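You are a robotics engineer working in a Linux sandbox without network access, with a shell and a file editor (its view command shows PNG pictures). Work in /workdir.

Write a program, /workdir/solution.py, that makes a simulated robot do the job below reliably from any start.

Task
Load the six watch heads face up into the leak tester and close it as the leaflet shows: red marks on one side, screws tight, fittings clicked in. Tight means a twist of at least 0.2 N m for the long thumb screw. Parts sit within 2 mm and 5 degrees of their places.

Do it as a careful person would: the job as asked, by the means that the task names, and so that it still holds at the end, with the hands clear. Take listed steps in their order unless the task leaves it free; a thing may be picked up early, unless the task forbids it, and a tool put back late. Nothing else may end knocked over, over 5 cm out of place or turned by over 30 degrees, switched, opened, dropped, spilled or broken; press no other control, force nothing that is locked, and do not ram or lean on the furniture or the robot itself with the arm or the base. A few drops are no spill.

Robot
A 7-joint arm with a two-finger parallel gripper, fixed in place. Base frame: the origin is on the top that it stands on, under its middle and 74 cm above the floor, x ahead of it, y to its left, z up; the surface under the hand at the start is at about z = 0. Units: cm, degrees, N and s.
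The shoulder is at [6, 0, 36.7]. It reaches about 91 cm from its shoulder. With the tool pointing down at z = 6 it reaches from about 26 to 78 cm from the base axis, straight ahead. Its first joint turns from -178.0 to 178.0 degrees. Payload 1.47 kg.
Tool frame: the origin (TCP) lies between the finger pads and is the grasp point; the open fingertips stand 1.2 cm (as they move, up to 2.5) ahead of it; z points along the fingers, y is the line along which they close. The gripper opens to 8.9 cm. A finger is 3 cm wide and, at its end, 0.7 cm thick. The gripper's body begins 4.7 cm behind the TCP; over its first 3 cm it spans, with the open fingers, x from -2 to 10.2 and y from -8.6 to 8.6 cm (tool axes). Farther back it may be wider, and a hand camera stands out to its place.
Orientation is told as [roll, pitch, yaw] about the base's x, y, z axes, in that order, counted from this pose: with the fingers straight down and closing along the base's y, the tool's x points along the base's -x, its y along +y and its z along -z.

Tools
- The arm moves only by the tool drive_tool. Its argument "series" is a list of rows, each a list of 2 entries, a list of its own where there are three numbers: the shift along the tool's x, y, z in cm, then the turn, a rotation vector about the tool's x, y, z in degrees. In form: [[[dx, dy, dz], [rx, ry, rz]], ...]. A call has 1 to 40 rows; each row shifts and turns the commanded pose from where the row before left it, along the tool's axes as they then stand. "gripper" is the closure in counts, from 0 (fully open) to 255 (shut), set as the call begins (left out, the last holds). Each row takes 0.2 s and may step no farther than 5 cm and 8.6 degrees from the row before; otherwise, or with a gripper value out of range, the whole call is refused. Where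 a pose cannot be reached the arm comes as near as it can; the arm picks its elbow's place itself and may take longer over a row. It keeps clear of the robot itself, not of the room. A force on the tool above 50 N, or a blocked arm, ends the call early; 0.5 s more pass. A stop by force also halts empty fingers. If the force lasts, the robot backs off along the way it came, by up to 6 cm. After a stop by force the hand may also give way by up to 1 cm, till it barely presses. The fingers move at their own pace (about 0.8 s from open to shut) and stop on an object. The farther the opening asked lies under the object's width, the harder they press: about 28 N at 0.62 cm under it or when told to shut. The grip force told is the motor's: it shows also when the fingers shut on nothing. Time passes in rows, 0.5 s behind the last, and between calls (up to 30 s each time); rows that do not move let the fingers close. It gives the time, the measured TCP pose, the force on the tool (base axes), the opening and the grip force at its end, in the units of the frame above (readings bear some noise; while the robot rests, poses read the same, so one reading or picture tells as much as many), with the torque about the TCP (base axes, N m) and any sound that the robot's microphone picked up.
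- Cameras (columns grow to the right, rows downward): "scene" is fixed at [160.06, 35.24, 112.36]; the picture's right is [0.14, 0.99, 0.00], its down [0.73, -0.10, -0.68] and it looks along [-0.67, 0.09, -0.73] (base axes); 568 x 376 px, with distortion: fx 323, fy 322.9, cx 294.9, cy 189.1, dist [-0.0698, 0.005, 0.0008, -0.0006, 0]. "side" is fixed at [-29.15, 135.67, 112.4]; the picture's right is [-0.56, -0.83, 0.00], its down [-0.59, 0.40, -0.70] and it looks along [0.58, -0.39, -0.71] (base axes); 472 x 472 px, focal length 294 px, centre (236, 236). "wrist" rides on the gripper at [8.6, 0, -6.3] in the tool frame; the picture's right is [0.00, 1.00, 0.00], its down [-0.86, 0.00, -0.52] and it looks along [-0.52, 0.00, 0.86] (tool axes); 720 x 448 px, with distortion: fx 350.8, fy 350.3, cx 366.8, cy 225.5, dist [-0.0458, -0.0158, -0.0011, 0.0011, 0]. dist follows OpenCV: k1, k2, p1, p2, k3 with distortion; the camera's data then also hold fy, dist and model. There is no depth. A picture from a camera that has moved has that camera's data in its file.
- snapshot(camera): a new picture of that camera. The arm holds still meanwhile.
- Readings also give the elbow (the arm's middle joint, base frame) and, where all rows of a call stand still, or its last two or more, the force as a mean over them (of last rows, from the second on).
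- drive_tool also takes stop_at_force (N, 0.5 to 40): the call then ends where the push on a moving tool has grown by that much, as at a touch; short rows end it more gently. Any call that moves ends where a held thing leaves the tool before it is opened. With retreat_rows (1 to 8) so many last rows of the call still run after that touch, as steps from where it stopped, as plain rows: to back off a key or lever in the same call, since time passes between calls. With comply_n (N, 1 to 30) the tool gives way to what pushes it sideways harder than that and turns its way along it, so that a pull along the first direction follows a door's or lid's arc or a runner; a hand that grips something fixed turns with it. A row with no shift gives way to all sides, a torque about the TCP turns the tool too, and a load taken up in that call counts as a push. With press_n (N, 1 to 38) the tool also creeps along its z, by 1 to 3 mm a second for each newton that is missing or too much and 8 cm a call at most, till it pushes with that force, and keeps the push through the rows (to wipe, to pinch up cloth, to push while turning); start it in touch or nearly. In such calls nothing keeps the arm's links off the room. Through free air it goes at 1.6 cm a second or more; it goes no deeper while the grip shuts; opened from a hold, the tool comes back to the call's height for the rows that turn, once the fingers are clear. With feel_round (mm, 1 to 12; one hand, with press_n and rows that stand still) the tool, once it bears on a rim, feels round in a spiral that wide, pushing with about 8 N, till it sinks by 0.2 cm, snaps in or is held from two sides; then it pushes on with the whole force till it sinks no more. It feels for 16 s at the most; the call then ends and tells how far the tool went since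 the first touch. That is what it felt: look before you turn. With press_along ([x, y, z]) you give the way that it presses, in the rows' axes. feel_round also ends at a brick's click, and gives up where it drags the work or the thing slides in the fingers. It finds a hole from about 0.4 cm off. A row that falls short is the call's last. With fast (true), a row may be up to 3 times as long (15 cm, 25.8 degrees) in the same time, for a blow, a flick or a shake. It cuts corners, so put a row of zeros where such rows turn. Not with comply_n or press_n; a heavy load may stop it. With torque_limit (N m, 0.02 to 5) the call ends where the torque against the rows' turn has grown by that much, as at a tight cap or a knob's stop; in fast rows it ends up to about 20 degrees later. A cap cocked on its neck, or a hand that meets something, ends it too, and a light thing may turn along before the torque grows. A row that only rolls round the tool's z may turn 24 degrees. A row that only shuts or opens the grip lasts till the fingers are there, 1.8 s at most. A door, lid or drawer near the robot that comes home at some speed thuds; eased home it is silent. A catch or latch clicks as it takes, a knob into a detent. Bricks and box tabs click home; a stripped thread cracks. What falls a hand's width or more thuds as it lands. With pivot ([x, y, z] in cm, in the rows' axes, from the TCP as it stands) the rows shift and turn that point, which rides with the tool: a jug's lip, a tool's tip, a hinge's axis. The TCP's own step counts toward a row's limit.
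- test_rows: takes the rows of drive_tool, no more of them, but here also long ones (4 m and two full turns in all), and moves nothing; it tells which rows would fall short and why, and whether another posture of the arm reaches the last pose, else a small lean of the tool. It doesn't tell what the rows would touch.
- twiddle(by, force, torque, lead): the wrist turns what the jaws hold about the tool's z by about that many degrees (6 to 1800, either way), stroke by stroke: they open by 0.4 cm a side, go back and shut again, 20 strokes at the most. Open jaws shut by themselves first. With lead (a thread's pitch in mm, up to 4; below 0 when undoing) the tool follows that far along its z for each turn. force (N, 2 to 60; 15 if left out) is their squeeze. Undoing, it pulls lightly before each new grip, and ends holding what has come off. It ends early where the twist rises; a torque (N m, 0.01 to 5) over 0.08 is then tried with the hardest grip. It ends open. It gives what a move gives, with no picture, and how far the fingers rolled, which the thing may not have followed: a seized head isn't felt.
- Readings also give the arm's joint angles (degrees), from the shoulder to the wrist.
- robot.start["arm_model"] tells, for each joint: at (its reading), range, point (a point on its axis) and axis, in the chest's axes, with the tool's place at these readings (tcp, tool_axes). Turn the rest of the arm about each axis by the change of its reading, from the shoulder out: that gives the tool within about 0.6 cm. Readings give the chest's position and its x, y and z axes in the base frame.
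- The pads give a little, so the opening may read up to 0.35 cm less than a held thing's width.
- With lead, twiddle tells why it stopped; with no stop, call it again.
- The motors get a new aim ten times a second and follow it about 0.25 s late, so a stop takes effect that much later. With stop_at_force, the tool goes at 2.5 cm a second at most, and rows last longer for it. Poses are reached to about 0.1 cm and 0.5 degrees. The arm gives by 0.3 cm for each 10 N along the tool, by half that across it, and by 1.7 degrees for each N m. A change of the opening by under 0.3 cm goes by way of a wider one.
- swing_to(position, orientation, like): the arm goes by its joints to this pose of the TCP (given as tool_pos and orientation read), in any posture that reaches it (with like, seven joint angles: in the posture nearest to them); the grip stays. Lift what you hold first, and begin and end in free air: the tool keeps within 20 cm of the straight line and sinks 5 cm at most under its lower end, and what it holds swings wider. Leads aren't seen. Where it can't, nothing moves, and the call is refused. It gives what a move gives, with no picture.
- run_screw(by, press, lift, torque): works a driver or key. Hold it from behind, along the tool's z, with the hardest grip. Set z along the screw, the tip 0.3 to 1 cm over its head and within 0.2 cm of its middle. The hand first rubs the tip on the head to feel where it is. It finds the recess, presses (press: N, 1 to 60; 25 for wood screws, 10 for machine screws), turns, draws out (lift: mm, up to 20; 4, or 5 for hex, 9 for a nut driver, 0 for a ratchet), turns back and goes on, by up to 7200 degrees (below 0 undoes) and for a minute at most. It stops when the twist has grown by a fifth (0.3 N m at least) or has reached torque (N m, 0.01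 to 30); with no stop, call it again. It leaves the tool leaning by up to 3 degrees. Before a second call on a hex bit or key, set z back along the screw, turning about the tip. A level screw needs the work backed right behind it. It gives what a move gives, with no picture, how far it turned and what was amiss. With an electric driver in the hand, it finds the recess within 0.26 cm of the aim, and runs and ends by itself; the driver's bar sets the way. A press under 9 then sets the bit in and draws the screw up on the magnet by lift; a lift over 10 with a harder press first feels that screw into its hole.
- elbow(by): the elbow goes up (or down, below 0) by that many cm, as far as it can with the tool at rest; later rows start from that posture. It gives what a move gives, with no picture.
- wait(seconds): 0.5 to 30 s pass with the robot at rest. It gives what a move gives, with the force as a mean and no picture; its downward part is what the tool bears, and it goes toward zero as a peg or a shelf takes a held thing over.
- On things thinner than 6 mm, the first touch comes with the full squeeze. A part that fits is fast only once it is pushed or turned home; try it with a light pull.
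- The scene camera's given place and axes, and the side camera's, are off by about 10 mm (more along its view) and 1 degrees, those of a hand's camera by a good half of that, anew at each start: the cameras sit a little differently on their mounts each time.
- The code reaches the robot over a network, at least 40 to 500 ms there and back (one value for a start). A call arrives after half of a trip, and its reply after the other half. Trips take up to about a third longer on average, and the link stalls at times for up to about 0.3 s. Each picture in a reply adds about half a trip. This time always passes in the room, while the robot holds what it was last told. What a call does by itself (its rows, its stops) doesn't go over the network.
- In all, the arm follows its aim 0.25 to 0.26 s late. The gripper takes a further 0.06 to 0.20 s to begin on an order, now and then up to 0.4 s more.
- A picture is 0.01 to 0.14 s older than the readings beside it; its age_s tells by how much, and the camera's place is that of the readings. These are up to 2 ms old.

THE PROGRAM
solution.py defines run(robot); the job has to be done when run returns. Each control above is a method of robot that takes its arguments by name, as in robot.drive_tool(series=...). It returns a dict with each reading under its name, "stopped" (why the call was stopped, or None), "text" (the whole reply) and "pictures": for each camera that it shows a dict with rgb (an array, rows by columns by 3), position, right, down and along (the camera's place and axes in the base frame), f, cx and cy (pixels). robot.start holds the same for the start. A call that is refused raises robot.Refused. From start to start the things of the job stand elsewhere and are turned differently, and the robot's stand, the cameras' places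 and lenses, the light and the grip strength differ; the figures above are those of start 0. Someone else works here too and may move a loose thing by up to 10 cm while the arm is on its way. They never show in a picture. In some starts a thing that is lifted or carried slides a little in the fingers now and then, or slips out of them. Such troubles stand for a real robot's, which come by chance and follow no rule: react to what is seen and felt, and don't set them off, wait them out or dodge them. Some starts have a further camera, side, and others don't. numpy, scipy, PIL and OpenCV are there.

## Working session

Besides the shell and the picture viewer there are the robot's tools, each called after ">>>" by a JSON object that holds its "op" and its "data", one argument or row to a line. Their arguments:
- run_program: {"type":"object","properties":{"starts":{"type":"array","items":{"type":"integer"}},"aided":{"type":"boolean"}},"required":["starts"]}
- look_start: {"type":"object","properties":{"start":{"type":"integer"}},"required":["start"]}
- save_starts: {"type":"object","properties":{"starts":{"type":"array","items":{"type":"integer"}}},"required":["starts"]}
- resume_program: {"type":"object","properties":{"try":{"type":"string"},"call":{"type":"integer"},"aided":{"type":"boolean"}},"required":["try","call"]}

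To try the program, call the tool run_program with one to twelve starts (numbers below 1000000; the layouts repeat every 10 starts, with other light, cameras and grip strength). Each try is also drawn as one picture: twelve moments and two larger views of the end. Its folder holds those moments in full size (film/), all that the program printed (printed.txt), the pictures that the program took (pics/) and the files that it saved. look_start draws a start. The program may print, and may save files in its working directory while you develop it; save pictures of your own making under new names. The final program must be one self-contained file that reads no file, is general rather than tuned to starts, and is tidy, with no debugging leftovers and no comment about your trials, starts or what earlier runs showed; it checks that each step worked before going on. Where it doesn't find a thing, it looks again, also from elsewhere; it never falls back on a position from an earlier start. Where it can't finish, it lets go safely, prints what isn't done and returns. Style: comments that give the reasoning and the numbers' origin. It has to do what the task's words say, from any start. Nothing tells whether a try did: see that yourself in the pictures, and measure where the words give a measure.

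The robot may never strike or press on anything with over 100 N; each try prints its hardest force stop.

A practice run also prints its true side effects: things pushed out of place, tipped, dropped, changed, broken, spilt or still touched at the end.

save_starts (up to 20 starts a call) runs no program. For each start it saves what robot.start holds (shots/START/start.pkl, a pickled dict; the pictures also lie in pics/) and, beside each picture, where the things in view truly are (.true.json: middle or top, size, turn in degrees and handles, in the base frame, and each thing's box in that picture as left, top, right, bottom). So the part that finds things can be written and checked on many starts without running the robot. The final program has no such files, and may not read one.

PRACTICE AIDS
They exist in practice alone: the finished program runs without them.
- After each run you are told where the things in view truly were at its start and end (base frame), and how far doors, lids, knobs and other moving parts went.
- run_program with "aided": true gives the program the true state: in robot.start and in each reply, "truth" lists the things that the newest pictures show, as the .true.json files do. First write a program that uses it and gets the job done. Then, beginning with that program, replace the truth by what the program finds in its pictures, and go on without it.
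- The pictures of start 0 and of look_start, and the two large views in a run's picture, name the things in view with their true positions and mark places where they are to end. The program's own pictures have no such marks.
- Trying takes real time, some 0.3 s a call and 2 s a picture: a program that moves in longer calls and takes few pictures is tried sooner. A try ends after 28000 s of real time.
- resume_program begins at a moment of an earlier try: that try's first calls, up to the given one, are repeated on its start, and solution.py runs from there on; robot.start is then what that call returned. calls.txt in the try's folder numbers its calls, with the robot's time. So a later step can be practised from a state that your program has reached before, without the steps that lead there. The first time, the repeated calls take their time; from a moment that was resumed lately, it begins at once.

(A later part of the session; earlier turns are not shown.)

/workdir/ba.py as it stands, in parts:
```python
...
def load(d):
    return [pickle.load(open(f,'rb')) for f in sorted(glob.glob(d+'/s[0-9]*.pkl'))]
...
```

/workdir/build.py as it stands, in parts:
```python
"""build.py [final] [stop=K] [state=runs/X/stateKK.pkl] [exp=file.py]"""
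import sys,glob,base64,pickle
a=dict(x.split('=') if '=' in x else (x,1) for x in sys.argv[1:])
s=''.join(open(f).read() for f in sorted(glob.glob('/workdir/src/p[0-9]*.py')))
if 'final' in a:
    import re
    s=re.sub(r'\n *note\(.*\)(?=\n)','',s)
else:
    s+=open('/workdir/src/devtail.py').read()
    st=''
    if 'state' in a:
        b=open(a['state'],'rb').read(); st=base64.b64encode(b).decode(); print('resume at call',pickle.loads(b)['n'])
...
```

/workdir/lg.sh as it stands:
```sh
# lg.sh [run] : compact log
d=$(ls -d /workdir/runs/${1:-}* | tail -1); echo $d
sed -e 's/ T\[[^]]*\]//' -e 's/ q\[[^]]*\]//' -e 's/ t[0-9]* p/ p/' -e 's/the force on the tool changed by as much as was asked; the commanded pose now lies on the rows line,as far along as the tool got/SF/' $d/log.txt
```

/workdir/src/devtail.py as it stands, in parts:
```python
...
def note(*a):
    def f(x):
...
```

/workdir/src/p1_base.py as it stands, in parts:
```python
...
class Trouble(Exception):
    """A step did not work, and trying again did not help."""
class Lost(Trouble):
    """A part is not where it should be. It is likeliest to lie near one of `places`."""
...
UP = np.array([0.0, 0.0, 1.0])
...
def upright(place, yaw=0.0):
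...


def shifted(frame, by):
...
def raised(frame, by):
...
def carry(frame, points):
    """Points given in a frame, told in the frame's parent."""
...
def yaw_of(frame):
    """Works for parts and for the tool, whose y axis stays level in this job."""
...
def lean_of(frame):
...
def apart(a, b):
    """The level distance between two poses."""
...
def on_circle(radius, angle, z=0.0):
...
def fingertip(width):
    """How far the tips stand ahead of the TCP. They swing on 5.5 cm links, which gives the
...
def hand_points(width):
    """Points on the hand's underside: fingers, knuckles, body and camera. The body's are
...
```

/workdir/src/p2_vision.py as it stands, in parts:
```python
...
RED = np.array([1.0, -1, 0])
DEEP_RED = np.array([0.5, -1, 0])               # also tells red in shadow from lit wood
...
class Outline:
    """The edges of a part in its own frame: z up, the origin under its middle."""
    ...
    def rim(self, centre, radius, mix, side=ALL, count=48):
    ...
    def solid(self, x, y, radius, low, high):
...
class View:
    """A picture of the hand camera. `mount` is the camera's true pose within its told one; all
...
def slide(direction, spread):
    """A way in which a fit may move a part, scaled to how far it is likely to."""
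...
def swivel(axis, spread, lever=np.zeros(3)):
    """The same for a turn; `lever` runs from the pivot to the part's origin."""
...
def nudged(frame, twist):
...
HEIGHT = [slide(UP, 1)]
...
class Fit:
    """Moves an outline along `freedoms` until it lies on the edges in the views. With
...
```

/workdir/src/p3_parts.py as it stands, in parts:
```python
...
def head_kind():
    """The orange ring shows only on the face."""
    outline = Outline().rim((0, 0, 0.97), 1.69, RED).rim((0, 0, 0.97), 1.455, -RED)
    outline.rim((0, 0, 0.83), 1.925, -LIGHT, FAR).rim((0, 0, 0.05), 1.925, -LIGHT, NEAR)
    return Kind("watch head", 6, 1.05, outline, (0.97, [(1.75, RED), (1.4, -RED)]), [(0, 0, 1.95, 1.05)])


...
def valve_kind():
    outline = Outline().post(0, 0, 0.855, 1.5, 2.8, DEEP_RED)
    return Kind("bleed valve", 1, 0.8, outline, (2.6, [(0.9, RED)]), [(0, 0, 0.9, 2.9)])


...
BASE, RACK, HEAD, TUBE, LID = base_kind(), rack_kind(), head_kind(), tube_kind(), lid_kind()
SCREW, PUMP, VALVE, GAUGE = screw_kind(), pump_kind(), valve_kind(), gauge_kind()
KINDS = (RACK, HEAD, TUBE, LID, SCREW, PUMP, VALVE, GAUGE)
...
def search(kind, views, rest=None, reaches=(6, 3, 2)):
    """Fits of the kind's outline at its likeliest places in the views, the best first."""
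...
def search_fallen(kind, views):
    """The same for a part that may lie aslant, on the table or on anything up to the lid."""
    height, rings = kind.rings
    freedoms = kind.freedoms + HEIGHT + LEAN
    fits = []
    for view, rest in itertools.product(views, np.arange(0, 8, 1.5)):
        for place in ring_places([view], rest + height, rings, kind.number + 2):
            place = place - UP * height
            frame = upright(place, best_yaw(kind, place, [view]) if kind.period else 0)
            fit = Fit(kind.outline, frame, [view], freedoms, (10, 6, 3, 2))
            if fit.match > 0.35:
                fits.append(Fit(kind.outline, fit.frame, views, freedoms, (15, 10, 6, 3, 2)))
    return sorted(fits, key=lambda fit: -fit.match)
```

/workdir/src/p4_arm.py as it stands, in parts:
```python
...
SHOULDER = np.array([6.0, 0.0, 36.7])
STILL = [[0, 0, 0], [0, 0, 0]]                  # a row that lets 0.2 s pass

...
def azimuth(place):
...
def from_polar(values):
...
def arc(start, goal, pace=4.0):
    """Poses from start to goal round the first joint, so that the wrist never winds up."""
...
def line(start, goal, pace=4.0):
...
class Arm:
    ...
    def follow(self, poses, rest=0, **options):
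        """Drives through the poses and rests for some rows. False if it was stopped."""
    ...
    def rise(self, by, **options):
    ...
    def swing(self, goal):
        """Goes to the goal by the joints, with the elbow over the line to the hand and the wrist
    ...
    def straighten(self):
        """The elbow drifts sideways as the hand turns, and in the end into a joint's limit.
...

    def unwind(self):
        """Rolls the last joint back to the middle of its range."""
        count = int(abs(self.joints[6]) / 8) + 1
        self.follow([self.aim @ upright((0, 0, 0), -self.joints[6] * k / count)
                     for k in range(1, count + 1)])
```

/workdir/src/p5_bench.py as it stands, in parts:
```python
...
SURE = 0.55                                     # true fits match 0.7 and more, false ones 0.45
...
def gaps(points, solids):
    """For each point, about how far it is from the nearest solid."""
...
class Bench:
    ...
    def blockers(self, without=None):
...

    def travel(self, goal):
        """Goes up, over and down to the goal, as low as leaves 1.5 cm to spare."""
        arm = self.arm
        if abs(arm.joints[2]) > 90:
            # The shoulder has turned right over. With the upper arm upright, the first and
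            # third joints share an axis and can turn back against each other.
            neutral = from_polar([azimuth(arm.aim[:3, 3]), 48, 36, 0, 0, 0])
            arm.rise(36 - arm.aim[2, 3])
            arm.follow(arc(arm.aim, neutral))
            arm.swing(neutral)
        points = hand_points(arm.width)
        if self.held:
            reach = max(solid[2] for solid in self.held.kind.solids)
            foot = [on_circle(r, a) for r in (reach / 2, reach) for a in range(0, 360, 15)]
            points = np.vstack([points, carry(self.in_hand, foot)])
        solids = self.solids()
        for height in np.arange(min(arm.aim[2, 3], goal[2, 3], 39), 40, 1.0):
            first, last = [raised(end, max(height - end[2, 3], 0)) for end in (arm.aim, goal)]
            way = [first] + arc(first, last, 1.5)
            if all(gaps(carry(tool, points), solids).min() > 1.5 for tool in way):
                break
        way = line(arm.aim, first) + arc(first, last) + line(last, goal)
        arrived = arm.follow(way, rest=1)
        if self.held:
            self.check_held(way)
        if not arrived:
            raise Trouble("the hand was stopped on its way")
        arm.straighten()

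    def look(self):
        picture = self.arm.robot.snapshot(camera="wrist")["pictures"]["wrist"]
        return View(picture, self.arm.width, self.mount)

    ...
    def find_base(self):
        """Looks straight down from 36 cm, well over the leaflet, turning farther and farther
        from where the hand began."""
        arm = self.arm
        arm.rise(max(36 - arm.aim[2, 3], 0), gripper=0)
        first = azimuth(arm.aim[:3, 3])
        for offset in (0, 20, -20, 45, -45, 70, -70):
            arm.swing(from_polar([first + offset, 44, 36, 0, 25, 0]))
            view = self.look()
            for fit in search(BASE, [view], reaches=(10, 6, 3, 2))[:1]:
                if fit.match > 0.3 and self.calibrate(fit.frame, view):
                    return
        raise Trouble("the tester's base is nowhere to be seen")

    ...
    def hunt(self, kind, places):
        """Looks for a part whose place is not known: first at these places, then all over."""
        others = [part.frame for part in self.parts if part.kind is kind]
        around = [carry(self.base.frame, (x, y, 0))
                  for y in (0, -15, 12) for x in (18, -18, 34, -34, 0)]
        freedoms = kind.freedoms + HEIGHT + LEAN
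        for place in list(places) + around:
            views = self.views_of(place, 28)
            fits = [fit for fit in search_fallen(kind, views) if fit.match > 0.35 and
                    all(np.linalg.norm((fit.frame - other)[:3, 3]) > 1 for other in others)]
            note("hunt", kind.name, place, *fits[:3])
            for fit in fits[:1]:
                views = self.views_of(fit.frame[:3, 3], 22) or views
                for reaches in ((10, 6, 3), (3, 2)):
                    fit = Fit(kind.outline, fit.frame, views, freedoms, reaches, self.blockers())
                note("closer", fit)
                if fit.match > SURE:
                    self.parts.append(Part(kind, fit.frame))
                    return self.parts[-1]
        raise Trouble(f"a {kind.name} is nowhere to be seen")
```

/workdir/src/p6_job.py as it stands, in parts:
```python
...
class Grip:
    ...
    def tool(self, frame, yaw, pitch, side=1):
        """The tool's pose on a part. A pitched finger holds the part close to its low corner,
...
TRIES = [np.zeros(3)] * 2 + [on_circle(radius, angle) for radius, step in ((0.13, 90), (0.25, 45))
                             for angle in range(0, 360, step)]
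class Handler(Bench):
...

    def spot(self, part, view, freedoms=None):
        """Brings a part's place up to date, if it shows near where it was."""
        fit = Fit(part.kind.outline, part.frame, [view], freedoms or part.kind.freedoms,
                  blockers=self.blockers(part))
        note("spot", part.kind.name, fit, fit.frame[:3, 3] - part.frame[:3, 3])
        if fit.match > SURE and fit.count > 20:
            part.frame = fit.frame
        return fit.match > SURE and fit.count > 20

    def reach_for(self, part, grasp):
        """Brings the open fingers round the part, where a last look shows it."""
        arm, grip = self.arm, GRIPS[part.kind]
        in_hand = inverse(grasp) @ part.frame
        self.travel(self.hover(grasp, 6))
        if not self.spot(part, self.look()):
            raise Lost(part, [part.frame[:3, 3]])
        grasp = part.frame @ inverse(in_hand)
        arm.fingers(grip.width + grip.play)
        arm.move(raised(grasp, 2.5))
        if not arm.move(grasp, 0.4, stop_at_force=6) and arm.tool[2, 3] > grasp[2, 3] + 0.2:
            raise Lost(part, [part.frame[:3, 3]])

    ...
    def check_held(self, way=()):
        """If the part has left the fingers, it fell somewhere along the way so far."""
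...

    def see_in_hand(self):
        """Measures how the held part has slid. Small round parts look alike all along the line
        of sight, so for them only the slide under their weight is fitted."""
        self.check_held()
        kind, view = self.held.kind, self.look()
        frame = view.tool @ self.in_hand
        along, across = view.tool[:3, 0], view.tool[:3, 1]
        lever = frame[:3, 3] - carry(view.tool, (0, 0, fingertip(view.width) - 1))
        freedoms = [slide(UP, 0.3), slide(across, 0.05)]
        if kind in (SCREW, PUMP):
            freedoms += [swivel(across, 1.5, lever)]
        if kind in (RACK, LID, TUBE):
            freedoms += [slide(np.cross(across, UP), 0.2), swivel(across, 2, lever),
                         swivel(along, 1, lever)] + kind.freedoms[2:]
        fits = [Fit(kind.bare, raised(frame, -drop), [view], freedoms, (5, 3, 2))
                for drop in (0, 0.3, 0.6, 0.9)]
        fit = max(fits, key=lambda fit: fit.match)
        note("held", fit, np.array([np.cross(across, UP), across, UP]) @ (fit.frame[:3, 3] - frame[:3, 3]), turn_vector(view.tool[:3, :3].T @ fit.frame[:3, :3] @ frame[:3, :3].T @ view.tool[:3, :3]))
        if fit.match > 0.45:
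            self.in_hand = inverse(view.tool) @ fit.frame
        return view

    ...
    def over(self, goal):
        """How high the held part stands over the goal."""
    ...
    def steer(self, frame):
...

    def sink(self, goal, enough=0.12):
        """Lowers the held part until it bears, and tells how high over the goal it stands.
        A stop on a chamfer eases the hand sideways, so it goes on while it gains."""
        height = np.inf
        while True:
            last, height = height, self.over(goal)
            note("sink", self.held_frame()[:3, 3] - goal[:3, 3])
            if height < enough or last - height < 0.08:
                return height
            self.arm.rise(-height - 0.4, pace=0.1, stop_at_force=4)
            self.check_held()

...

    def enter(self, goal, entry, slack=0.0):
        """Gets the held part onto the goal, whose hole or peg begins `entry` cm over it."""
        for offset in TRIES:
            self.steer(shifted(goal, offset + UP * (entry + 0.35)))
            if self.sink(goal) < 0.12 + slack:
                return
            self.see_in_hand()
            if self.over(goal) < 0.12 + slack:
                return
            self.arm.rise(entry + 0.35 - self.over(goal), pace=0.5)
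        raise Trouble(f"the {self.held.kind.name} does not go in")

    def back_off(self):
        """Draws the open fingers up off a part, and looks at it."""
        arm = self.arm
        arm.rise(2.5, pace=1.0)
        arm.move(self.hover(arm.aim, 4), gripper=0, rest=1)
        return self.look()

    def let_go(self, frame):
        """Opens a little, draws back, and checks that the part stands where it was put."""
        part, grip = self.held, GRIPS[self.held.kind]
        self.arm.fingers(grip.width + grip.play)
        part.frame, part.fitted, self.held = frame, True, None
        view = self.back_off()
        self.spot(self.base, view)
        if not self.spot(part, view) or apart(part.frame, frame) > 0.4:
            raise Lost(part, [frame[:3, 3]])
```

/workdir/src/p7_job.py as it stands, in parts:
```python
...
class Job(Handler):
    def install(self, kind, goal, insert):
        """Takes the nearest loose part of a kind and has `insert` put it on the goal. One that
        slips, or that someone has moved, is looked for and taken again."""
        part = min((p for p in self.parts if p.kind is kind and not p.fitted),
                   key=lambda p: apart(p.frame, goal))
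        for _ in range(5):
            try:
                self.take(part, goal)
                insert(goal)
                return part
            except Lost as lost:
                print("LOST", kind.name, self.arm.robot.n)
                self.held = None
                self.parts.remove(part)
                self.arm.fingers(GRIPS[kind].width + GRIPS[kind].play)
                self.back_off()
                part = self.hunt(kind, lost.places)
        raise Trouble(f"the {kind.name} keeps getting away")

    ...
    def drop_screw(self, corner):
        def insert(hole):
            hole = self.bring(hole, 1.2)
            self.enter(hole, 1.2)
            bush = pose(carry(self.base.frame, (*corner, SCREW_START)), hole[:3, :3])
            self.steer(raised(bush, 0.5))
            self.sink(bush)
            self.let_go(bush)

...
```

```bash
cd /workdir; sh lg.sh 016_start0 | grep -B6 -A6 -E 'stopped' | grep -v 'SF$' | grep -B6 -A6 -E 'stopped' | cut -c1-260 | head -40; echo; grep -v '^#' runs/016_start3/log.txt | grep -E '^1(6[0-9]|7[0-9]|8[0-9]) ' | grep -v snap | sed -e 's/ T\[[^]]*\]//' -e 's/ F\[[^]]*\]//' | cut -c1-150
```

```text
# sink [ 0.08 -0.09  1.58]
242 drive {n20,sf4} p[45.74,-14.38,13.68] o[0.0,0.8,160.5] F[-0.5,-0.8,-0.2] w2.54 
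# sink [ 0.11 -0.   -0.46]
243 drive {n6} p[45.65,-14.26,10.98] o[0.0,0.8,160.5] F[1.0,-0.8,-0.2] w2.54 
244 drive {n1} p[45.64,-14.33,10.97] o[-0.1,0.8,160.5] F[0.2,-0.5,-0.5] w2.54 
# sink [0.01 0.05 0.53]
245 drive {n10,sf4} p[45.56,-14.38,10.66] o[0.4,0.7,160.4] F[-1.6,0.2,-0.5] w2.54 stops so far: 1,the hardest at 50 N | stopped in row 5: the force on the tool passed its limit at 50 N (the readings are from after the stop); the commanded pose is now the measu
# sink [-0.11 -0.07  0.22]
# sink [-0.12 -0.05  0.04]
247 drive {n1,g147} p[45.56,-14.38,10.49] o[0.3,0.6,160.4] F[1.0,-1.2,0.1] w3.82 stops so far: 1,the hardest at 50 N
248 drive {n3} p[45.58,-14.32,13.03] o[0.3,0.6,160.4] F[-0.3,0.5,-0.8] w3.82 stops so far: 1,the hardest at 50 N
249 drive {n3,g0} p[45.51,-14.28,17.07] o[0.3,0.6,160.4] F[0.1,-0.1,-0.6] w8.82 stops so far: 1,the hardest at 50 N
250 snap
--
346 drive {n1} p[54.79,-9.18,12.29] o[0.1,-0.2,179.3] F[-0.3,-0.5,-0.6] w1.78 stops so far: 1,the hardest at 50 N
347 drive {n1} p[54.8,-9.18,12.3] o[0.1,-0.2,179.3] F[0.6,0.0,-0.4] w1.78 stops so far: 1,the hardest at 50 N
348 drive {n1} p[54.88,-9.21,12.29] o[0.1,-0.2,179.3] F[-0.3,0.8,-0.9] w1.78 stops so far: 1,the hardest at 50 N
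# sink [ 0.02 -0.07  1.06]
# sink [ 0.01 -0.03  0.62]
# sink [ 0.01 -0.03  0.62]
351 drive {n10,press_n: 18,feel_round: 3} p[54.87,-9.13,11.19] o[0.2,-0.2,179.3] F[-1.1,0.6,1.9] w1.76 the tool went since the first touch: [-0.03,0.03,-0.56] | heard: snap | stops so far: 1,the hardest at 50 N | stopped in row 10: it sank and bears again,or i
352 drive {n1} p[54.94,-9.12,11.2] o[0.2,-0.2,179.3] F[-1.5,0.6,0.8] w1.76 stops so far: 1,the hardest at 50 N
# pressed [ 0.08  0.01 -0.03] ['snap']
353 drive {n6,sf4} p[54.8,-9.12,11.69] o[0.2,-0.1,179.3] F[0.2,0.1,-3.5] w1.76 stops so far: 1,the hardest at 50 N
# pulled [-0.05  0.01  0.46] False
354 drive {n1,g169} p[54.89,-9.15,11.83] o[0.2,-0.1,179.3] F[-0.2,0.6,-0.5] w3.05 stops so far: 1,the hardest at 50 N
355 drive {n3} p[54.9,-9.12,14.27] o[0.2,-0.1,179.3] F[0.0,0.3,1.1] w3.05 stops so far: 1,the hardest at 50 N

160 drive {n3,g0} t285 p[53.33,-7.71,12.97] o[0.1,-20.1,-129.4] w8.88 q[20,66,-46,68,-155,-70,111] 
162 drive {n14} t290 p[19.53,4.92,10.15] o[-0.3,-20.0,-159.6] w8.88 q[64,29,-54,150,-147,-38,139] 
163 elbow {by: 20} t291 p[19.56,4.93,10.14] o[-0.3,-20.0,-159.6] w8.88 q[57,26,-45,149,-153,-36,147] OOR: row 1
165 drive {n1,g123} t293 p[19.55,4.92,10.13] o[-0.3,-20.1,-159.6] w4.59 q[57,26,-45,149,-153,-36,147] 
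166 drive {n1} t294 p[19.56,4.95,6.67] o[0.1,-15.4,-159.7] w4.59 q[50,27,-38,153,-145,-26,138] 
167 drive {n7,sf6} t296 p[19.55,4.98,4.18] o[0.0,-15.2,-159.7] w4.59 q[42,31,-32,152,-140,-21,131] 
168 drive {n1,g255} t298 p[19.57,4.98,4.19] o[0.0,-15.2,-159.7] w3.91 q[42,31,-32,152,-140,-21,131] 
169 drive {n2} t299 p[19.56,5.0,5.7] o[-0.2,-15.1,-159.7] w3.91 q[46,28,-36,153,-142,-24,134] 
170 drive {n14} t303 p[47.94,-7.4,8.29] o[-0.1,-15.2,160.7] w3.91 q[16,65,-49,85,-132,-69,154] 
171 elbow {by: 20} t304 p[47.98,-7.47,8.31] o[-0.1,-15.3,160.7] w3.91 q[3,57,-25,82,-155,-62,170] OOR: row 1
173 drive {n3} t306 p[48.05,-7.48,7.09] o[-0.1,-15.3,160.7] w3.91 q[4,60,-28,82,-151,-62,167] 
174 drive {n1} t307 p[48.03,-7.36,7.07] o[-0.1,-15.3,160.7] w3.91 q[6,60,-30,82,-149,-62,166] 
175 drive {n11,sf4} t310 p[48.06,-7.38,6.46] o[-0.1,-15.3,160.7] w3.91 q[11,64,-40,83,-139,-65,159] stopped in row 10: SF
176 drive {n1,g123} t311 p[48.06,-7.38,6.45] o[-0.1,-15.3,160.7] w4.58 q[11,64,-40,83,-139,-65,159] 
177 drive {n3} t312 p[48.04,-7.29,8.98] o[-0.1,-15.3,160.7] w4.58 q[12,61,-41,84,-140,-67,160] 
178 drive {n3,g0} t314 p[48.07,-7.33,13.05] o[-0.2,-15.2,160.7] w8.9 q[14,57,-44,85,-142,-70,160] 
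180 drive {n9} t318 p[59.85,-6.73,12.77] o[-0.1,-7.4,170.7] w8.9 q[-1,83,-46,24,-135,-88,171] OOR: row 5 (row 5: the arm is stretched; short by 3.5 cm
182 drive {n5} t320 p[59.81,-6.63,20.94] o[-0.3,-6.4,171.3] w8.9 q[0,76,-49,25,-134,-94,170] OOR: row 3 (row 3: joint 6 at its end (1 is at the should
```

```bash
cd /workdir; sh lg.sh 016_start5 | sed -n '/STEP 16/,/hunt/p;/STEP 18/,/hunt/p' | cut -c1-170;  sh lg.sh 016_start5 | grep -E '#T (black hand|press|fittings)'; sh lg.sh 016_start8 | sed -n '/closer/,$p' | grep -E '^#' | cut -c1-150 | head -60
```

```text
# === STEP 16 click_in hand pump call 341
342 snap
# spot lid <[ 35.93 -26.12   5.6 ] y90.0 l0.0 m0.97 n185> [0.01 0.   0.  ]
343 drive {n14} p[36.55,5.16,15.11] o[0.1,-0.1,-170.3] F[-0.6,0.2,-0.9] w8.88 
344 elbow {by: 20} p[36.58,5.14,15.11] o[0.0,-0.1,-170.3] F[0.0,0.3,1.6] w8.88 OOR: row 1
345 snap
# spot hand pump <[36.45  5.32  0.8 ] y-0.0 l0.0 m0.21 n84> [ 0.01 -0.13  0.  ]
346 drive {n1,g152} p[36.57,5.14,15.1] o[0.0,-0.1,-170.3] F[0.6,0.0,0.4] w3.6 
347 drive {n3} p[36.56,5.16,17.57] o[0.0,0.0,-170.3] F[-0.8,0.3,-0.1] w3.6 
348 drive {n3,g0} p[36.44,5.08,21.54] o[0.1,0.1,-170.4] F[-0.8,-1.4,-1.1] w8.88 
349 snap
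350 drive {n8} p[37.33,5.91,19.4] o[0.3,14.7,-135.1] F[0.5,-0.9,-0.8] w8.88 
351 snap
352 drive {n12} p[37.63,4.68,19.28] o[0.1,15.0,155.0] F[0.3,0.2,0.4] w8.88 
353 elbow {by: 20} p[37.61,4.68,19.25] o[0.1,15.0,155.1] F[-0.4,0.4,-0.1] w8.88 OOR: row 1
354 snap
# hunt hand pump [36.44  5.45  0.8 ] <[36.33  5.03  0.85] y-0.0 l0.3 m1.00 n141> <[36.33  5.03  0.85] y-0.0 l0.3 m1.00 n141> <[44.18  5.27 -5.14] y-0.0 l2.1 m0.57 n101>
# === STEP 18 click_in pressure gauge call 408
409 snap
# spot lid <[ 35.98 -26.05   5.6 ] y89.8 l0.0 m1.00 n159> [ 0.04 -0.05  0.  ]
410 drive {n15} p[36.75,-1.93,10.82] o[-0.2,0.1,-180.0] F[0.2,0.9,-0.5] w8.87 
411 elbow {by: 20} p[36.74,-1.95,10.81] o[-0.2,0.1,180.0] F[-0.5,0.0,-0.6] w8.87 OOR: row 1
412 snap
# spot pressure gauge <[36.79 -2.27  0.8 ] y-0.0 l0.0 m0.21 n90> [ 0.02 -0.21  0.  ]
413 drive {n1,g109} p[36.75,-1.95,10.81] o[-0.2,0.1,180.0] F[-0.4,-1.0,0.0] w5.08 
414 drive {n3} p[36.69,-2.07,13.39] o[-0.2,0.2,180.0] F[0.2,1.1,1.2] w5.08 
415 drive {n3,g0} p[36.78,-2.0,17.24] o[-0.2,0.2,180.0] F[-0.5,-0.2,-1.5] w8.88 
416 snap
417 drive {n8} p[37.72,-1.52,19.33] o[0.0,15.1,-148.7] F[0.0,0.4,0.3] w8.88 
418 elbow {by: 20} p[37.75,-1.54,19.37] o[0.0,15.1,-148.8] F[-1.1,-0.1,0.4] w8.88 OOR: row 1
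419 snap
420 drive {n12} p[37.63,-2.76,19.36] o[0.0,15.0,141.1] F[1.0,0.1,0.1] w8.88 
421 elbow {by: 20} p[37.65,-2.75,19.37] o[0.0,15.1,141.2] F[0.8,0.0,-0.6] w8.88 OOR: row 1
422 snap
# hunt pressure gauge [36.77 -2.06  0.8 ] <[ 33.77 -34.74   0.15] y-0.0 l2.9 m1.00 n26> <[ 34.24 -32.46   1.56] y0.0 l1.1 m1.00 n26> <[ 34.74 -30.19   2.96] y-0.0 l0.4 m1
#T pressure gauge [36.8, -2.3, 2.4] yaw 93.0 tilt 0 z [0.8, 4.0]
#T pressure gauge [36.8, -2.5, 2.4] yaw 93.0 tilt 0 z [0.8, 4.0]
#T black hand pump [36.4, 5.0, 4.8] yaw 93.0 tilt 0 z [0.8, 8.7]
#T black hand pump [35.9, -22.0, 11.4] yaw 34.0 tilt 0 z [7.4, 15.3]
#T pressure gauge [36.1, -26.0, 11.8] yaw -27.0 tilt 3 z [10.1, 13.6]
#T pressure gauge [35.9, -26.1, 9.5] yaw -27.0 tilt 0 z [7.9, 11.1]
# closer <[35.49 -3.36  0.86] y-0.1 l7.0 m0.97 n282>
# spot watch head <[35.48 -3.33  0.86] y-0.1 l7.0 m0.93 n142> [-0.01  0.03  0.  ]
#T sealed watch head [51.1, -12.0, 3.9] yaw -37.0 tilt 1 z [3.3, 4.5]
# held <[ 51.13 -12.1    3.49] y0.1 l0.0 m0.99 n127> [-0.    0.02  0.07] [ 0. -0. -0.]
# holder tester base <[51.02 -9.04  0.  ] y-179.9 l0.0 m0.91 n211> [-0.01  0.02  0.  ]
# sink [0.06 0.01 0.64]
# sink [ 0.02 -0.03  0.12]
#T sealed watch head [51.0, -12.0, 2.0] yaw -37.0 tilt 0 z [1.5, 2.6]
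# spot tester base <[51.02 -9.08  0.  ] y-180.0 l0.0 m0.95 n297> [-0.01 -0.01  0.  ]
# spot watch head <[ 51.03 -12.     1.5 ] y-0.0 l0.0 m0.98 n143> [ 0.   -0.07  0.  ]
# === STEP 4 stack watch head call 84
# spot watch head <[34.14  6.51  1.05] y-0.0 l0.0 m1.00 n143> [-0.02 -0.02  0.  ]
#T sealed watch head [53.6, -7.7, 3.8] yaw -75.0 tilt 0 z [3.3, 4.3]
# held <[53.67 -7.77  3.39] y30.1 l0.1 m0.85 n126> [-0.    0.02  0.03] [-0. -0.  0.]
# holder tester base <[51.05 -9.04  0.  ] y179.9 l0.0 m0.94 n197> [0.03 0.04 0.  ]
# sink [-0.01  0.05  0.57]
# sink [-0.01  0.05  0.07]
#T sealed watch head [53.4, -7.6, 2.0] yaw -75.0 tilt 0 z [1.5, 2.6]
# spot tester base <[51.05 -9.04  0.  ] y179.9 l0.0 m0.92 n279> [0.03 0.04 0.  ]
# spot watch head <[53.39 -7.64  1.5 ] y30.0 l0.0 m0.99 n141> [-0.12  0.    0.  ]
# === STEP 5 stack watch head call 101
# spot watch head <[27.25 -1.12  1.05] y-0.0 l0.0 m1.00 n142> [ 0.   -0.05  0.  ]
#T sealed watch head [48.4, -7.6, 3.5] yaw -43.0 tilt 0 z [2.9, 4.0]
# held <[48.58 -7.75  3.13] y-30.0 l0.0 m0.99 n122> [0.   0.01 0.12] [0. 0. 0.]
# holder tester base <[51.05 -9.07  0.  ] y-180.0 l0.0 m0.97 n214> [-0.   -0.03  0.  ]
# sink [0.04 0.01 0.6 ]
# sink [0.05 0.11 0.17]
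# sink [0.06 0.11 0.17]
#T sealed watch head [48.5, -7.4, 2.0] yaw -43.0 tilt 0 z [1.5, 2.5]
# held <[48.66 -7.54  1.67] y-29.9 l0.0 m0.76 n122> [ 0.  0. -0.] [0. 0. 0.]
# sink [ 0.05 -0.04  0.64]
# sink [-0.02 -0.06  0.15]
# sink [-0.01 -0.06  0.15]
#T sealed watch head [48.5, -7.6, 2.0] yaw -43.0 tilt 0 z [1.5, 2.5]
# held <[48.61 -7.72  1.68] y-29.9 l0.0 m0.79 n122> [-0. -0. -0.] [-0. -0.  0.]
# sink [0.08 0.06 0.76]
# sink [0.16 0.1  0.16]
# sink [0.15 0.14 0.17]
# held <[48.75 -7.52  1.67] y-30.0 l0.0 m0.79 n122> [ 0.  0. -0.] [ 0. -0.  0.]
# sink [0.09 0.04 0.66]
# sink [-0.07  0.05  0.16]
# sink [-0.02  0.11  0.17]
# held <[48.56 -7.52  1.7 ] y-29.9 l0.0 m0.80 n122> [0. 0. 0.] [ 0. -0.  0.]
# sink [-0.14 -0.02  0.67]
# sink [ 0.03 -0.01  0.17]
# sink [ 0.06 -0.02  0.17]
# held <[48.66 -7.65  1.67] y-30.0 l0.0 m0.79 n122> [-0. -0. -0.] [-0. -0. -0.]
# sink [ 0.05 -0.11  0.57]
# sink [-0.07 -0.02  0.16]
# sink [-0.08 -0.02  0.16]
# held <[48.53 -7.66  1.67] y-30.0 l0.0 m0.80 n122> [ 0. -0.  0.] [ 0. -0. -0.]
# sink [ 0.21 -0.08  0.64]
# sink [ 0.19 -0.12  0.32]
# sink [ 0.17 -0.11  0.21]
# sink [ 0.17 -0.11  0.2 ]
# held <[48.75 -7.75  1.69] y-29.9 l0.0 m0.80 n122> [ 0. -0. -0.] [ 0. -0. -0.]
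# sink [0.2  0.18 0.56]
# sink [0.08 0.3  0.44]
# sink [0.07 0.3  0.43]
#T sealed watch head [48.6, -7.2, 2.3] yaw -43.0 tilt 0 z [1.8, 2.8]
```

```bash
cd /workdir; grep -v '^#' runs/016_start3/log.txt | grep -E '^1(3[6-9]|4[0-9]|5[0-5]) ' | grep -v snap | sed -e 's/ T\[[^]]*\]//' -e 's/ F\[[^]]*\]//' | cut -c1-130; for r in 0 3 5 7 8 9; do python3 - <<EOF
import re
q=[(l.split()[0],eval(re.search(r'q(\[[^]]*\])',l).group(1))) for l in open('runs/016_start$r/log.txt') if ' q[' in l]
print($r,'J3',max(abs(x[1][2]) for x in q),'J5',max(abs(x[1][4]) for x in q),[x[0] for x in q if abs(x[1][4])>75][:12],'J6',min(x[1][5] for x in q))
EOF
done
```

```text
136 drive {n13} t247 p[51.06,-11.98,7.91] o[-0.5,-0.4,120.6] w3.9 q[24,70,-66,97,-108,-66,174] 
137 elbow {by: 20} t248 p[51.05,-11.95,7.94] o[-0.5,-0.4,120.6] w3.9 q[23,69,-65,97,-110,-65,175] OOR: row 1
139 drive {n3} t250 p[50.96,-11.88,6.73] o[-0.5,-0.5,120.6] w3.9 q[22,70,-64,97,-109,-64,174] 
140 drive {n11,sf4} t253 p[51.0,-11.87,6.11] o[-0.5,-0.5,120.6] w3.9 q[22,70,-63,96,-108,-63,174] stopped in row 10: SF
141 drive {n1,g123} t254 p[51.0,-11.88,6.11] o[-0.5,-0.5,120.6] w4.57 q[22,70,-63,96,-108,-63,174] 
142 drive {n3} t256 p[51.0,-11.81,8.6] o[-0.5,-0.5,120.6] w4.57 q[23,68,-65,97,-110,-65,175] 
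143 drive {n3,g0} t257 p[50.99,-11.86,12.68] o[-0.5,-0.5,120.6] w8.88 q[26,68,-72,97,-110,-71,175] 
145 drive {n14} t262 p[19.84,-1.92,10.2] o[0.0,-20.2,-159.7] w8.88 q[63,41,-72,154,-134,-42,106] 
146 elbow {by: 20} t264 p[19.92,-1.92,10.21] o[0.0,-20.1,-159.7] w8.88 q[29,21,-29,149,-174,-31,155] OOR: row 1
148 drive {n1,g123} t266 p[19.88,-1.93,10.19] o[0.0,-20.2,-159.7] w4.61 q[29,21,-29,149,-174,-31,154] 
149 drive {n1} t267 p[19.87,-1.95,6.72] o[0.1,-20.3,-159.8] w4.61 q[27,29,-28,148,-166,-26,146] 
150 drive {n7,sf6} t269 p[19.85,-1.98,4.13] o[0.1,-20.2,-159.7] w4.61 q[28,35,-31,148,-153,-23,132] 
151 drive {n1,g255} t271 p[19.84,-1.98,4.16] o[0.1,-20.1,-159.7] w3.89 q[28,35,-31,148,-153,-23,132] 
152 drive {n2} t272 p[19.77,-1.97,5.64] o[0.0,-20.2,-159.8] w3.89 q[31,32,-34,149,-155,-25,134] 
153 drive {n13} t275 p[53.3,-7.69,8.18] o[0.2,-20.0,-129.4] w3.89 q[20,71,-45,67,-152,-66,111] 
154 elbow {by: 20} t277 p[53.3,-7.61,8.22] o[0.1,-20.1,-129.4] w3.89 q[11,65,-23,66,-175,-64,125] OOR: row 1
0 J3 76 J5 82 ['70', '71'] J6 -30
3 J3 72 J5 175 ['128', '129', '131', '132', '133', '134', '135', '136', '137', '139', '140', '141'] J6 -94
5 J3 155 J5 58 [] J6 -2
7 J3 71 J5 39 [] J6 6
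8 J3 101 J5 57 [] J6 -11
9 J3 61 J5 57 [] J6 -25
```

```bash
cd /workdir; grep -v '^#' runs/016_start3/log.txt | grep -E '^1(1[5-9]|2[0-9]|3[0-6]) ' | grep -v snap | sed -e 's/ T\[[^]]*\]//' -e 's/ F\[[^]]*\]//' | cut -c1-130; for r in 5 8; do python3 - <<EOF
import re
L=[l for l in open('runs/016_start$r/log.txt') if ' q[' in l]
q=[eval(re.search(r'q(\[[^]]*\])',l).group(1)) for l in L]
for i,l in enumerate(L):
    if abs(q[i][2])>70 or i and abs(q[i-1][2])>70: print(re.sub(r' [FT]\[[^]]*\]','',l)[:110].strip())
EOF
done | head -40
```

```text
115 drive {n1} t208 p[86.38,3.8,6.69] o[0.1,29.9,179.1] w2.82 q[2,76,1,52,-7,23,9] 
116 drive {n7,sf6} t211 p[86.35,3.84,4.14] o[0.1,29.9,179.1] w2.82 q[2,80,1,48,-7,22,9] 
117 drive {n1,g255} t212 p[86.24,3.81,4.16] o[0.3,29.9,179.2] w1.62 q[2,80,1,49,-7,22,9] 
118 drive {n2} t214 p[86.32,3.89,5.68] o[0.1,29.9,179.1] w1.62 q[2,77,1,51,-7,23,9] 
119 drive {n15} t217 p[50.55,-9.04,8.7] o[0.3,29.8,-179.2] w1.62 q[-24,28,5,151,-17,-27,-4] 
121 drive {n3} t219 p[50.69,-9.0,7.54] o[0.3,29.4,-179.6] w1.62 q[-22,30,4,150,-15,-28,-4] 
122 drive {n1} t220 p[50.52,-8.97,7.53] o[0.3,29.4,-179.5] w1.62 q[-23,30,4,150,-15,-28,-4] 
123 drive {n14,sf4} t224 p[50.55,-8.95,6.56] o[0.3,29.4,-179.5] w1.62 q[-22,32,4,149,-15,-30,-5] stopped in row 13: SF
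124 drive {n1,g173} t225 p[50.54,-8.94,6.55] o[0.3,29.4,-179.5] w2.85 q[-22,32,4,149,-15,-30,-5] 
125 drive {n3} t226 p[50.49,-8.94,9.1] o[0.3,29.4,-179.5] w2.85 q[-24,26,5,151,-17,-26,-3] 
126 drive {n3,g0} t228 p[50.54,-8.95,13.02] o[0.4,29.5,-179.5] w8.87 q[-30,18,10,153,-22,-19,1] 
128 drive {n11} t234 p[27.49,5.16,9.88] o[-0.3,-0.2,-169.7] w8.87 q[67,21,-68,155,-129,-26,122] 
129 elbow {by: 20} t236 p[27.42,5.2,9.85] o[-0.3,-0.1,-169.7] w8.87 q[56,16,-54,152,-142,-22,137] OOR: row 1
131 drive {n1,g123} t237 p[27.43,5.19,9.83] o[-0.3,-0.2,-169.7] w4.59 q[56,16,-54,152,-142,-22,137] 
132 drive {n1} t239 p[27.39,5.17,6.29] o[-0.2,-0.2,-169.7] w4.59 q[37,20,-37,155,-127,-15,119] 
133 drive {n7,sf6} t241 p[27.46,5.13,3.83] o[-0.2,-0.2,-169.7] w4.59 q[14,22,-17,156,-120,-7,108] 
134 drive {n1,g255} t243 p[27.47,5.14,3.86] o[-0.3,-0.2,-169.7] w3.9 q[14,22,-17,156,-120,-7,108] 
135 drive {n2} t244 p[27.42,5.12,5.36] o[-0.3,-0.2,-169.8] w3.9 q[30,20,-32,156,-122,-13,112] 
136 drive {n13} t247 p[51.06,-11.98,7.91] o[-0.5,-0.4,120.6] w3.9 q[24,70,-66,97,-108,-66,174] 
4 drive {n15} t8 p[34.45,-26.94,16.86] o[0.2,19.8,-161.9] w8.87 q[37,-10,-88,151,20,23,-87]
5 elbow {by: 20} t9 p[34.46,-26.92,16.85] o[0.2,19.8,-161.9] w8.87 q[37,-10,-87,151,20,23,-87] OOR: row 1
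7 drive {n12} t12 p[36.11,-22.74,15.42] o[0.1,-0.1,-96.8] w8.87 q[65,-8,-104,148,-16,31,-109]
8 elbow {by: 20} t13 p[36.11,-22.76,15.42] o[0.1,-0.1,-96.9] w8.87 q[65,-8,-104,148,-16,31,-109] OOR: row 1
10 drive {n6} t15 p[36.27,-22.85,36.11] o[0.2,-0.2,-96.8] w8.87 q[20,-30,-48,129,-23,73,-100]
440 drive {n16} t706 p[36.83,-2.52,10.89] o[-2.9,0.0,-120.1] w8.88 q[93,-10,-104,159,-24,23,-49]
441 elbow {by: 20} t708 p[36.82,-2.51,10.86] o[-2.9,0.0,-120.2] w8.88 q[120,-3,-127,160,-3,21,-63] OOR: row 1
443 drive {n1,g109} t710 p[36.81,-2.5,10.85] o[-2.9,0.0,-120.2] w5.08 q[120,-3,-126,160,-4,21,-63]
444 drive {n1} t710 p[36.87,-2.46,7.35] o[-3.0,0.0,-120.2] w5.08 q[130,-14,-143,157,-29,16,-44]
445 drive {n7,sf6} t712 p[36.87,-2.52,4.76] o[-2.9,0.0,-120.1] w5.08 q[139,-21,-155,155,-42,12,-35]
446 drive {n1,g255} t714 p[36.87,-2.52,4.77] o[-2.9,0.0,-120.1] w4.15 q[139,-21,-154,155,-42,12,-35]
447 drive {n3} t715 p[36.85,-2.62,6.83] o[-3.0,0.0,-120.2] w4.15 q[131,-16,-145,157,-33,15,-42]
448 drive {n8} t718 p[36.79,-2.55,35.96] o[-3.0,0.1,-120.1] w4.15 q[129,39,-144,138,22,79,-87]
449 drive {n9} t720 p[53.83,-3.91,36.04] o[0.0,0.1,175.4] w4.15 q[78,7,-85,110,7,69,-6]
450 swing {} t723 p[53.85,-3.9,36.03] o[0.0,-0.1,175.3] w4.15 q[6,1,-11,110,0,69,0]
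1 drive {n3,g0} t1 p[51.95,-12.43,36.0] o[-0.1,-0.1,0.1] w8.87 q[63,43,-101,108,42,83,133]
2 swing {} t5 p[48.56,-11.1,35.98] o[-0.1,25.2,165.2] w8.87 q[-21,-24,6,144,5,35,-4]
```

```bash
cd /workdir; cat >> dev.py <<'EOF'
import re
def rd(name): return sorted(glob.glob('/workdir/runs/%s*'%name))[-1]
def st_of(d,k=None): return pickle.load(open(sorted(glob.glob(d+'/state%s.pkl'%('*' if k is None else '%02d'%k)))[-1],'rb'))
def view_of(d,i,mount=None):
    s=pickle.load(open(f'{d}/s{i:04d}.pkl','rb')); return View(s['pic'],s['w'],st_of(d)['st']['mount'] if mount is None else mount)
def helds(d):
    """(kind, view, frame before the fit, call) for each first in-hand look"""
    kinds={k.name:k for k in KINDS}; out=[]; first=False
    for l in open(d+'/log.txt'):
        l=l.strip()
        if re.fullmatch(r'\d+ snap',l): last=int(l.split()[0])
        m=re.match(r'# spot (.*) <',l)
        if m and m.group(1) in kinds: kind=kinds[m.group(1)]; first=True
        m=re.match(r'# held <\[([^]]*)\] y(\S+) .*> \[([^]]*)\]',l)
        if m and first:
            first=False; v=view_of(d,last); p=np.array(m.group(1).split(),float); dd=np.array(m.group(3).split(),float)
            ac=v.tool[:3,1]; p=p-dd@np.array([np.cross(ac,UP),ac,UP])
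            out.append((kind,v,upright(p,float(m.group(2))),last))
    return out
EOF
cat > t12.py <<'EOF'
exec(open('dev.py').read())
import sys
for K in (HEAD,GAUGE,VALVE):
  print(K.name)
  for s in (0,3,5,7,8,9):
    d=rd('016_start%d'%s); row=[]
    for kind,v,fr,n in helds(d):
        if kind is not K: continue
        ac=v.tool[:3,1]; al=np.cross(ac,UP)
        f=Fit(kind.bare,fr,[v],[slide(UP,.3),slide(al,.3),slide(ac,.05)],(8,5,3,2))
        dd=np.array([al,ac,UP])@(f.frame[:3,3]-fr[:3,3]); row.append(f'{dd[0]:+.2f},{dd[1]:+.2f},{dd[2]:+.2f} m{f.match:.2f}')
    print(s,' | '.join(row))
EOF
python3 t12.py; sh lg.sh 016_start8 | sed -n '/STEP 5/,/held/p' | cut -c1-140
```

```text
watch head
0 -0.03,-0.01,+0.20 m0.93 | +0.04,+0.01,+0.08 m0.94 | +0.01,-0.01,+0.09 m0.99 | +0.05,-0.00,+0.07 m1.00 | +0.00,-0.01,+0.08 m0.90 | -0.02,-0.03,+0.07 m0.98
3 -0.05,-0.01,+0.06 m0.98 | -0.06,-0.02,+0.07 m0.98 | -0.05,-0.00,+0.06 m0.99 | -0.04,-0.01,+0.06 m0.97 | -0.13,-0.02,+0.10 m0.93 | -0.10,-0.03,+0.11 m0.98
5 -0.08,+0.00,+0.11 m0.99 | -0.07,+0.02,+0.04 m0.95 | -0.08,+0.02,+0.11 m1.00 | -0.07,+0.02,+0.07 m1.00 | -0.09,+0.02,+0.09 m0.99 | -0.03,+0.02,+0.08 m0.98
7 -0.07,+0.01,+0.09 m1.00 | -0.02,+0.01,+0.08 m0.97 | -0.03,+0.01,+0.08 m0.99 | -0.06,+0.01,+0.08 m1.00 | -0.04,-0.03,-0.22 m0.85 | +0.05,-0.01,-0.22 m0.88
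8 +0.05,+0.03,+0.02 m0.99 | +0.01,+0.02,+0.02 m0.86 | +0.12,+0.02,+0.02 m1.00
9 +0.01,+0.02,+0.03 m1.00 | +0.00,+0.01,+0.02 m0.92 | +0.03,+0.01,+0.01 m1.00 | +0.05,+0.01,-0.01 m0.98 | -0.06,-0.00,+0.08 m0.86 | -0.01,-0.00,+0.05 m0.98
pressure gauge
0 +0.04,-0.01,+0.05 m0.79
3 
5 +0.07,-0.03,-0.03 m0.86
7 -0.07,+0.01,+0.08 m1.00
8 
9 +0.09,+0.01,+0.02 m0.79
bleed valve
0 -0.01,-0.01,+0.06 m1.00
3 
5 -0.11,+0.02,+0.11 m1.00
7 -0.07,+0.01,+0.11 m1.00
8 
9 +0.03,-0.01,+0.03 m0.93
# === STEP 5 stack watch head call 101
102 drive {n10} p[27.39,-0.96,9.89] o[0.0,-4.9,180.0] F[-0.2,0.4,0.2] w8.9 
103 snap
# spot watch head <[27.25 -1.12  1.05] y-0.0 l0.0 m1.00 n142> [ 0.   -0.05  0.  ]
104 drive {n1,g123} p[27.42,-0.96,9.89] o[0.0,-4.9,180.0] F[1.0,0.5,-0.5] w4.65 
105 drive {n1} p[27.46,-1.1,6.29] o[0.0,-0.3,180.0] F[0.9,-0.4,0.1] w4.65 
106 drive {n7,sf6} p[27.37,-1.14,3.73] o[0.0,-0.2,180.0] F[0.0,-0.8,-0.6] w4.65 
107 drive {n1,g255} p[27.3,-1.13,3.71] o[0.0,-0.2,180.0] F[1.0,-0.1,0.3] w3.9 
108 drive {n2} p[27.32,-1.05,5.18] o[0.0,-0.2,180.0] F[-0.1,0.9,-1.0] w3.9 
109 drive {n9} p[48.56,-7.7,5.63] o[0.1,-0.1,150.0] F[-0.4,-0.5,-0.3] w3.9 
110 snap
#T sealed watch head [48.4, -7.6, 3.5] yaw -43.0 tilt 0 z [2.9, 4.0]
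# held <[48.58 -7.75  3.13] y-30.0 l0.0 m0.99 n122> [0.   0.01 0.12] [0. 0. 0.]
```

```bash
cd /workdir; python3 - <<'EOF'
p='src/p3_parts.py'; s=open(p).read()
s=s.replace("Outline().rim((0, 0, 0.97), 1.69, RED).rim((0, 0, 0.97), 1.455, -RED)","Outline().rim((0, 0, 1.03), 1.69, RED).rim((0, 0, 1.03), 1.455, -RED)").replace("(0, 0, 0.83), 1.925","(0, 0, 0.89), 1.925").replace("(0, 0, 0.05), 1.925","(0, 0, 0.1), 1.925").replace("(0.97, [(1.75, RED)","(1.03, [(1.75, RED)")
s=s.replace("0.855, 1.5, 2.8, DEEP_RED","0.855, 1.56, 2.86, DEEP_RED")
s=s.replace('''            if fit.match > 0.35:
                fits.append(Fit(kind.outline, fit.frame, views, freedoms, (15, 10, 6, 3, 2)))
    return sorted(fits, key=lambda fit: -fit.match)''','''            if fit.match > 0.35:
                fits.append(Fit(kind.outline, fit.frame, views, freedoms, (15, 10, 6, 3, 2)))
    return sorted((fit for fit in fits if -0.5 < fit.frame[2, 3] < 10),
                  key=lambda fit: -fit.match * fit.count)''')
open(p,'w').write(s)

p='src/p4_arm.py'; s=open(p).read()
s=s.replace('''    def unwind(self):''','''    def twisted(self):
        """Passing a singular posture can turn the shoulder or the wrist right over."""
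        return max(abs(self.joints[2]), abs(self.joints[4])) > 90

    def untwist(self, goal):
        """Swings into a plain posture over the goal. That can take the hand far off its line,
        so it is done at a height that clears the leaflet."""
        self.rise(max(HIGH - self.aim[2, 3], 0))
        options = (raised(goal, HIGH - goal[2, 3]),
                   from_polar([azimuth(self.aim[:3, 3]), 44, HIGH, 0, 0, 0]))
        for tool in filter(in_reach, options):
            try:
                return self.swing(tool)
            except self.robot.Refused:
                continue

    def unwind(self):''')
s=s.replace('''STILL = [[''','''HIGH = 36.0                                     # a height that clears the leaflet with any load
STILL = [[''')
open(p,'w').write(s)

p='src/p5_bench.py'; s=open(p).read()
a=s.index('    def travel(self, goal):'); b=s.index('    def look(self):')
s=s[:a]+'''    def route(self, goal):
        """Up, over and down to the goal, as low as leaves 1.5 cm to spare."""
        start, points = self.arm.aim, hand_points(self.arm.width)
        if self.held:
            reach = max(solid[2] for solid in self.held.kind.solids)
            foot = [on_circle(r, a) for r in (reach / 2, reach) for a in range(0, 360, 15)]
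            points = np.vstack([points, carry(self.in_hand, foot)])
        solids = self.solids()
        for height in np.arange(min(start[2, 3], goal[2, 3], HIGH), HIGH + 1, 1.0):
            first, last = [raised(end, max(height - end[2, 3], 0)) for end in (start, goal)]
            if all(gaps(carry(tool, points), solids).min() > 1.5
                   for tool in [first] + arc(first, last, 1.5)):
                break
        return line(start, first) + arc(first, last) + line(last, goal)

    def travel(self, goal):
        """Goes to the goal; a second time from a fresh posture if the arm does not get there,
        or ends so twisted that it may not get on."""
        arm = self.arm
        for fresh in (arm.twisted(), True):
            if fresh:
                note("UNTWIST", arm.joints)
                arm.untwist(goal)
            way = self.route(goal)
            arrived = arm.follow(way, rest=1)
            if self.held:
                self.check_held(way)
            if arrived:
                arm.straighten()
                if fresh or self.held or not arm.twisted():
                    return
        raise Trouble("the hand was stopped on its way")

'''+s[b:]
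s=s.replace('''                note("closer", fit)
                if fit.match > SURE:''','''                # A small lean is as likely an error of the fit as the truth.
                level = Fit(kind.outline, upright(fit.frame[:3, 3], yaw_of(fit.frame)), views,
                            kind.freedoms + HEIGHT, (3, 2), self.blockers())
                note("closer", fit, level)
                if lean_of(fit.frame) < 10 and level.match >= fit.match:
                    fit = level
                if fit.match > SURE:''')
s=s.replace("arm.rise(max(36 - arm.aim[2, 3], 0), gripper=0)","arm.rise(max(HIGH - arm.aim[2, 3], 0), gripper=0)").replace("[first + offset, 44, 36, 0, 25, 0]","[first + offset, 44, HIGH, 0, 25, 0]")
open(p,'w').write(s)

p='src/p6_job.py'; s=open(p).read()
a=s.index('    def spot('); b=s.index('    def reach_for')
s=s[:a]+'''    def spot(self, part, view, freedoms=None):
        """Brings a part's place up to date, if it shows near where it was. The wider search
        is for a tray that has been nudged."""
        for reaches in ((6, 3, 2), (16, 10, 6, 3, 2)):
            fit = Fit(part.kind.outline, part.frame, [view], freedoms or part.kind.freedoms,
                      reaches, self.blockers(part))
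            note("spot", part.kind.name, fit, fit.frame[:3, 3] - part.frame[:3, 3])
            if fit.match > SURE and fit.count > 20:
                part.frame = fit.frame
                return True
        return False

'''+s[b:]
a=s.index('    def see_in_hand'); b=s.index('        fits = [Fit(kind.bare')
s=s[:a]+'''    def see_in_hand(self):
        """Measures how the held part has slid. The long parts look alike all along the line
        of sight, so for them only the slide under their weight and a tilt are fitted."""
        self.check_held()
        kind, view = self.held.kind, self.look()
        frame = view.tool @ self.in_hand
        along, across = view.tool[:3, 0], view.tool[:3, 1]
        lever = frame[:3, 3] - carry(view.tool, (0, 0, fingertip(view.width) - 1))
        freedoms = [slide(UP, 0.3), slide(across, 0.05)]
        if kind not in (SCREW, PUMP):
            freedoms += [slide(np.cross(across, UP), 0.2)]
        if kind in (SCREW, PUMP, RACK, LID, TUBE):
            freedoms += [swivel(across, 2, lever)]
        if kind in (RACK, LID, TUBE):
            freedoms += [swivel(along, 1, lever)] + kind.freedoms[2:]
'''+s[b:]
a=s.index('    def enter('); b=s.index('    def back_off')
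s=s[:a]+'''    def enter(self, goal, entry):
        """Gets the held part onto the goal, whose hole or peg begins `entry` cm over it."""
        for count, offset in enumerate(TRIES):
            enough = min(entry / 2 + 0.01 * count, 0.25)
            self.steer(shifted(goal, offset + UP * (entry + 0.35)))
            if self.sink(goal, enough) < enough:
                return
            self.see_in_hand()
            if self.over(goal) < enough:
                return
            self.arm.rise(entry + 0.35 - self.over(goal), pace=0.5)
        raise Trouble(f"the {self.held.kind.name} does not go in")

'''+s[b:]
s=s.replace("def sink(self, goal, enough=0.12):","def sink(self, goal, enough):")
s=s.replace('''        if not self.spot(part, view) or apart(part.frame, frame) > 0.4:
''','''        if not self.spot(part, view, part.kind.freedoms + [slide(UP, 0.1)]) or apart(part.frame, frame) > 0.3:
''')
s=s.replace('''            raise Lost(part, [frame[:3, 3]])
''','''            raise Lost(part, [frame[:3, 3]])
        self.spot(part, view) if not part.frame.__setitem__((2, 3), frame[2, 3]) else None
''')
open(p,'w').write(s)

p='src/p7_job.py'; s=open(p).read()
s=s.replace('''            self.steer(raised(bush, 0.5))
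            self.sink(bush)
''','''            self.steer(raised(bush, 0.45))
''')
s=s.replace('print("LOST", kind.name, self.arm.robot.n)','print("LOST", kind.name, self.arm.robot.n, "slip" if self.held else "")')
open(p,'w').write(s)
EOF
python3 build.py noturn=1 state=runs/016_start3/state10.pkl stop=11
```

```text
resume at call 179
```

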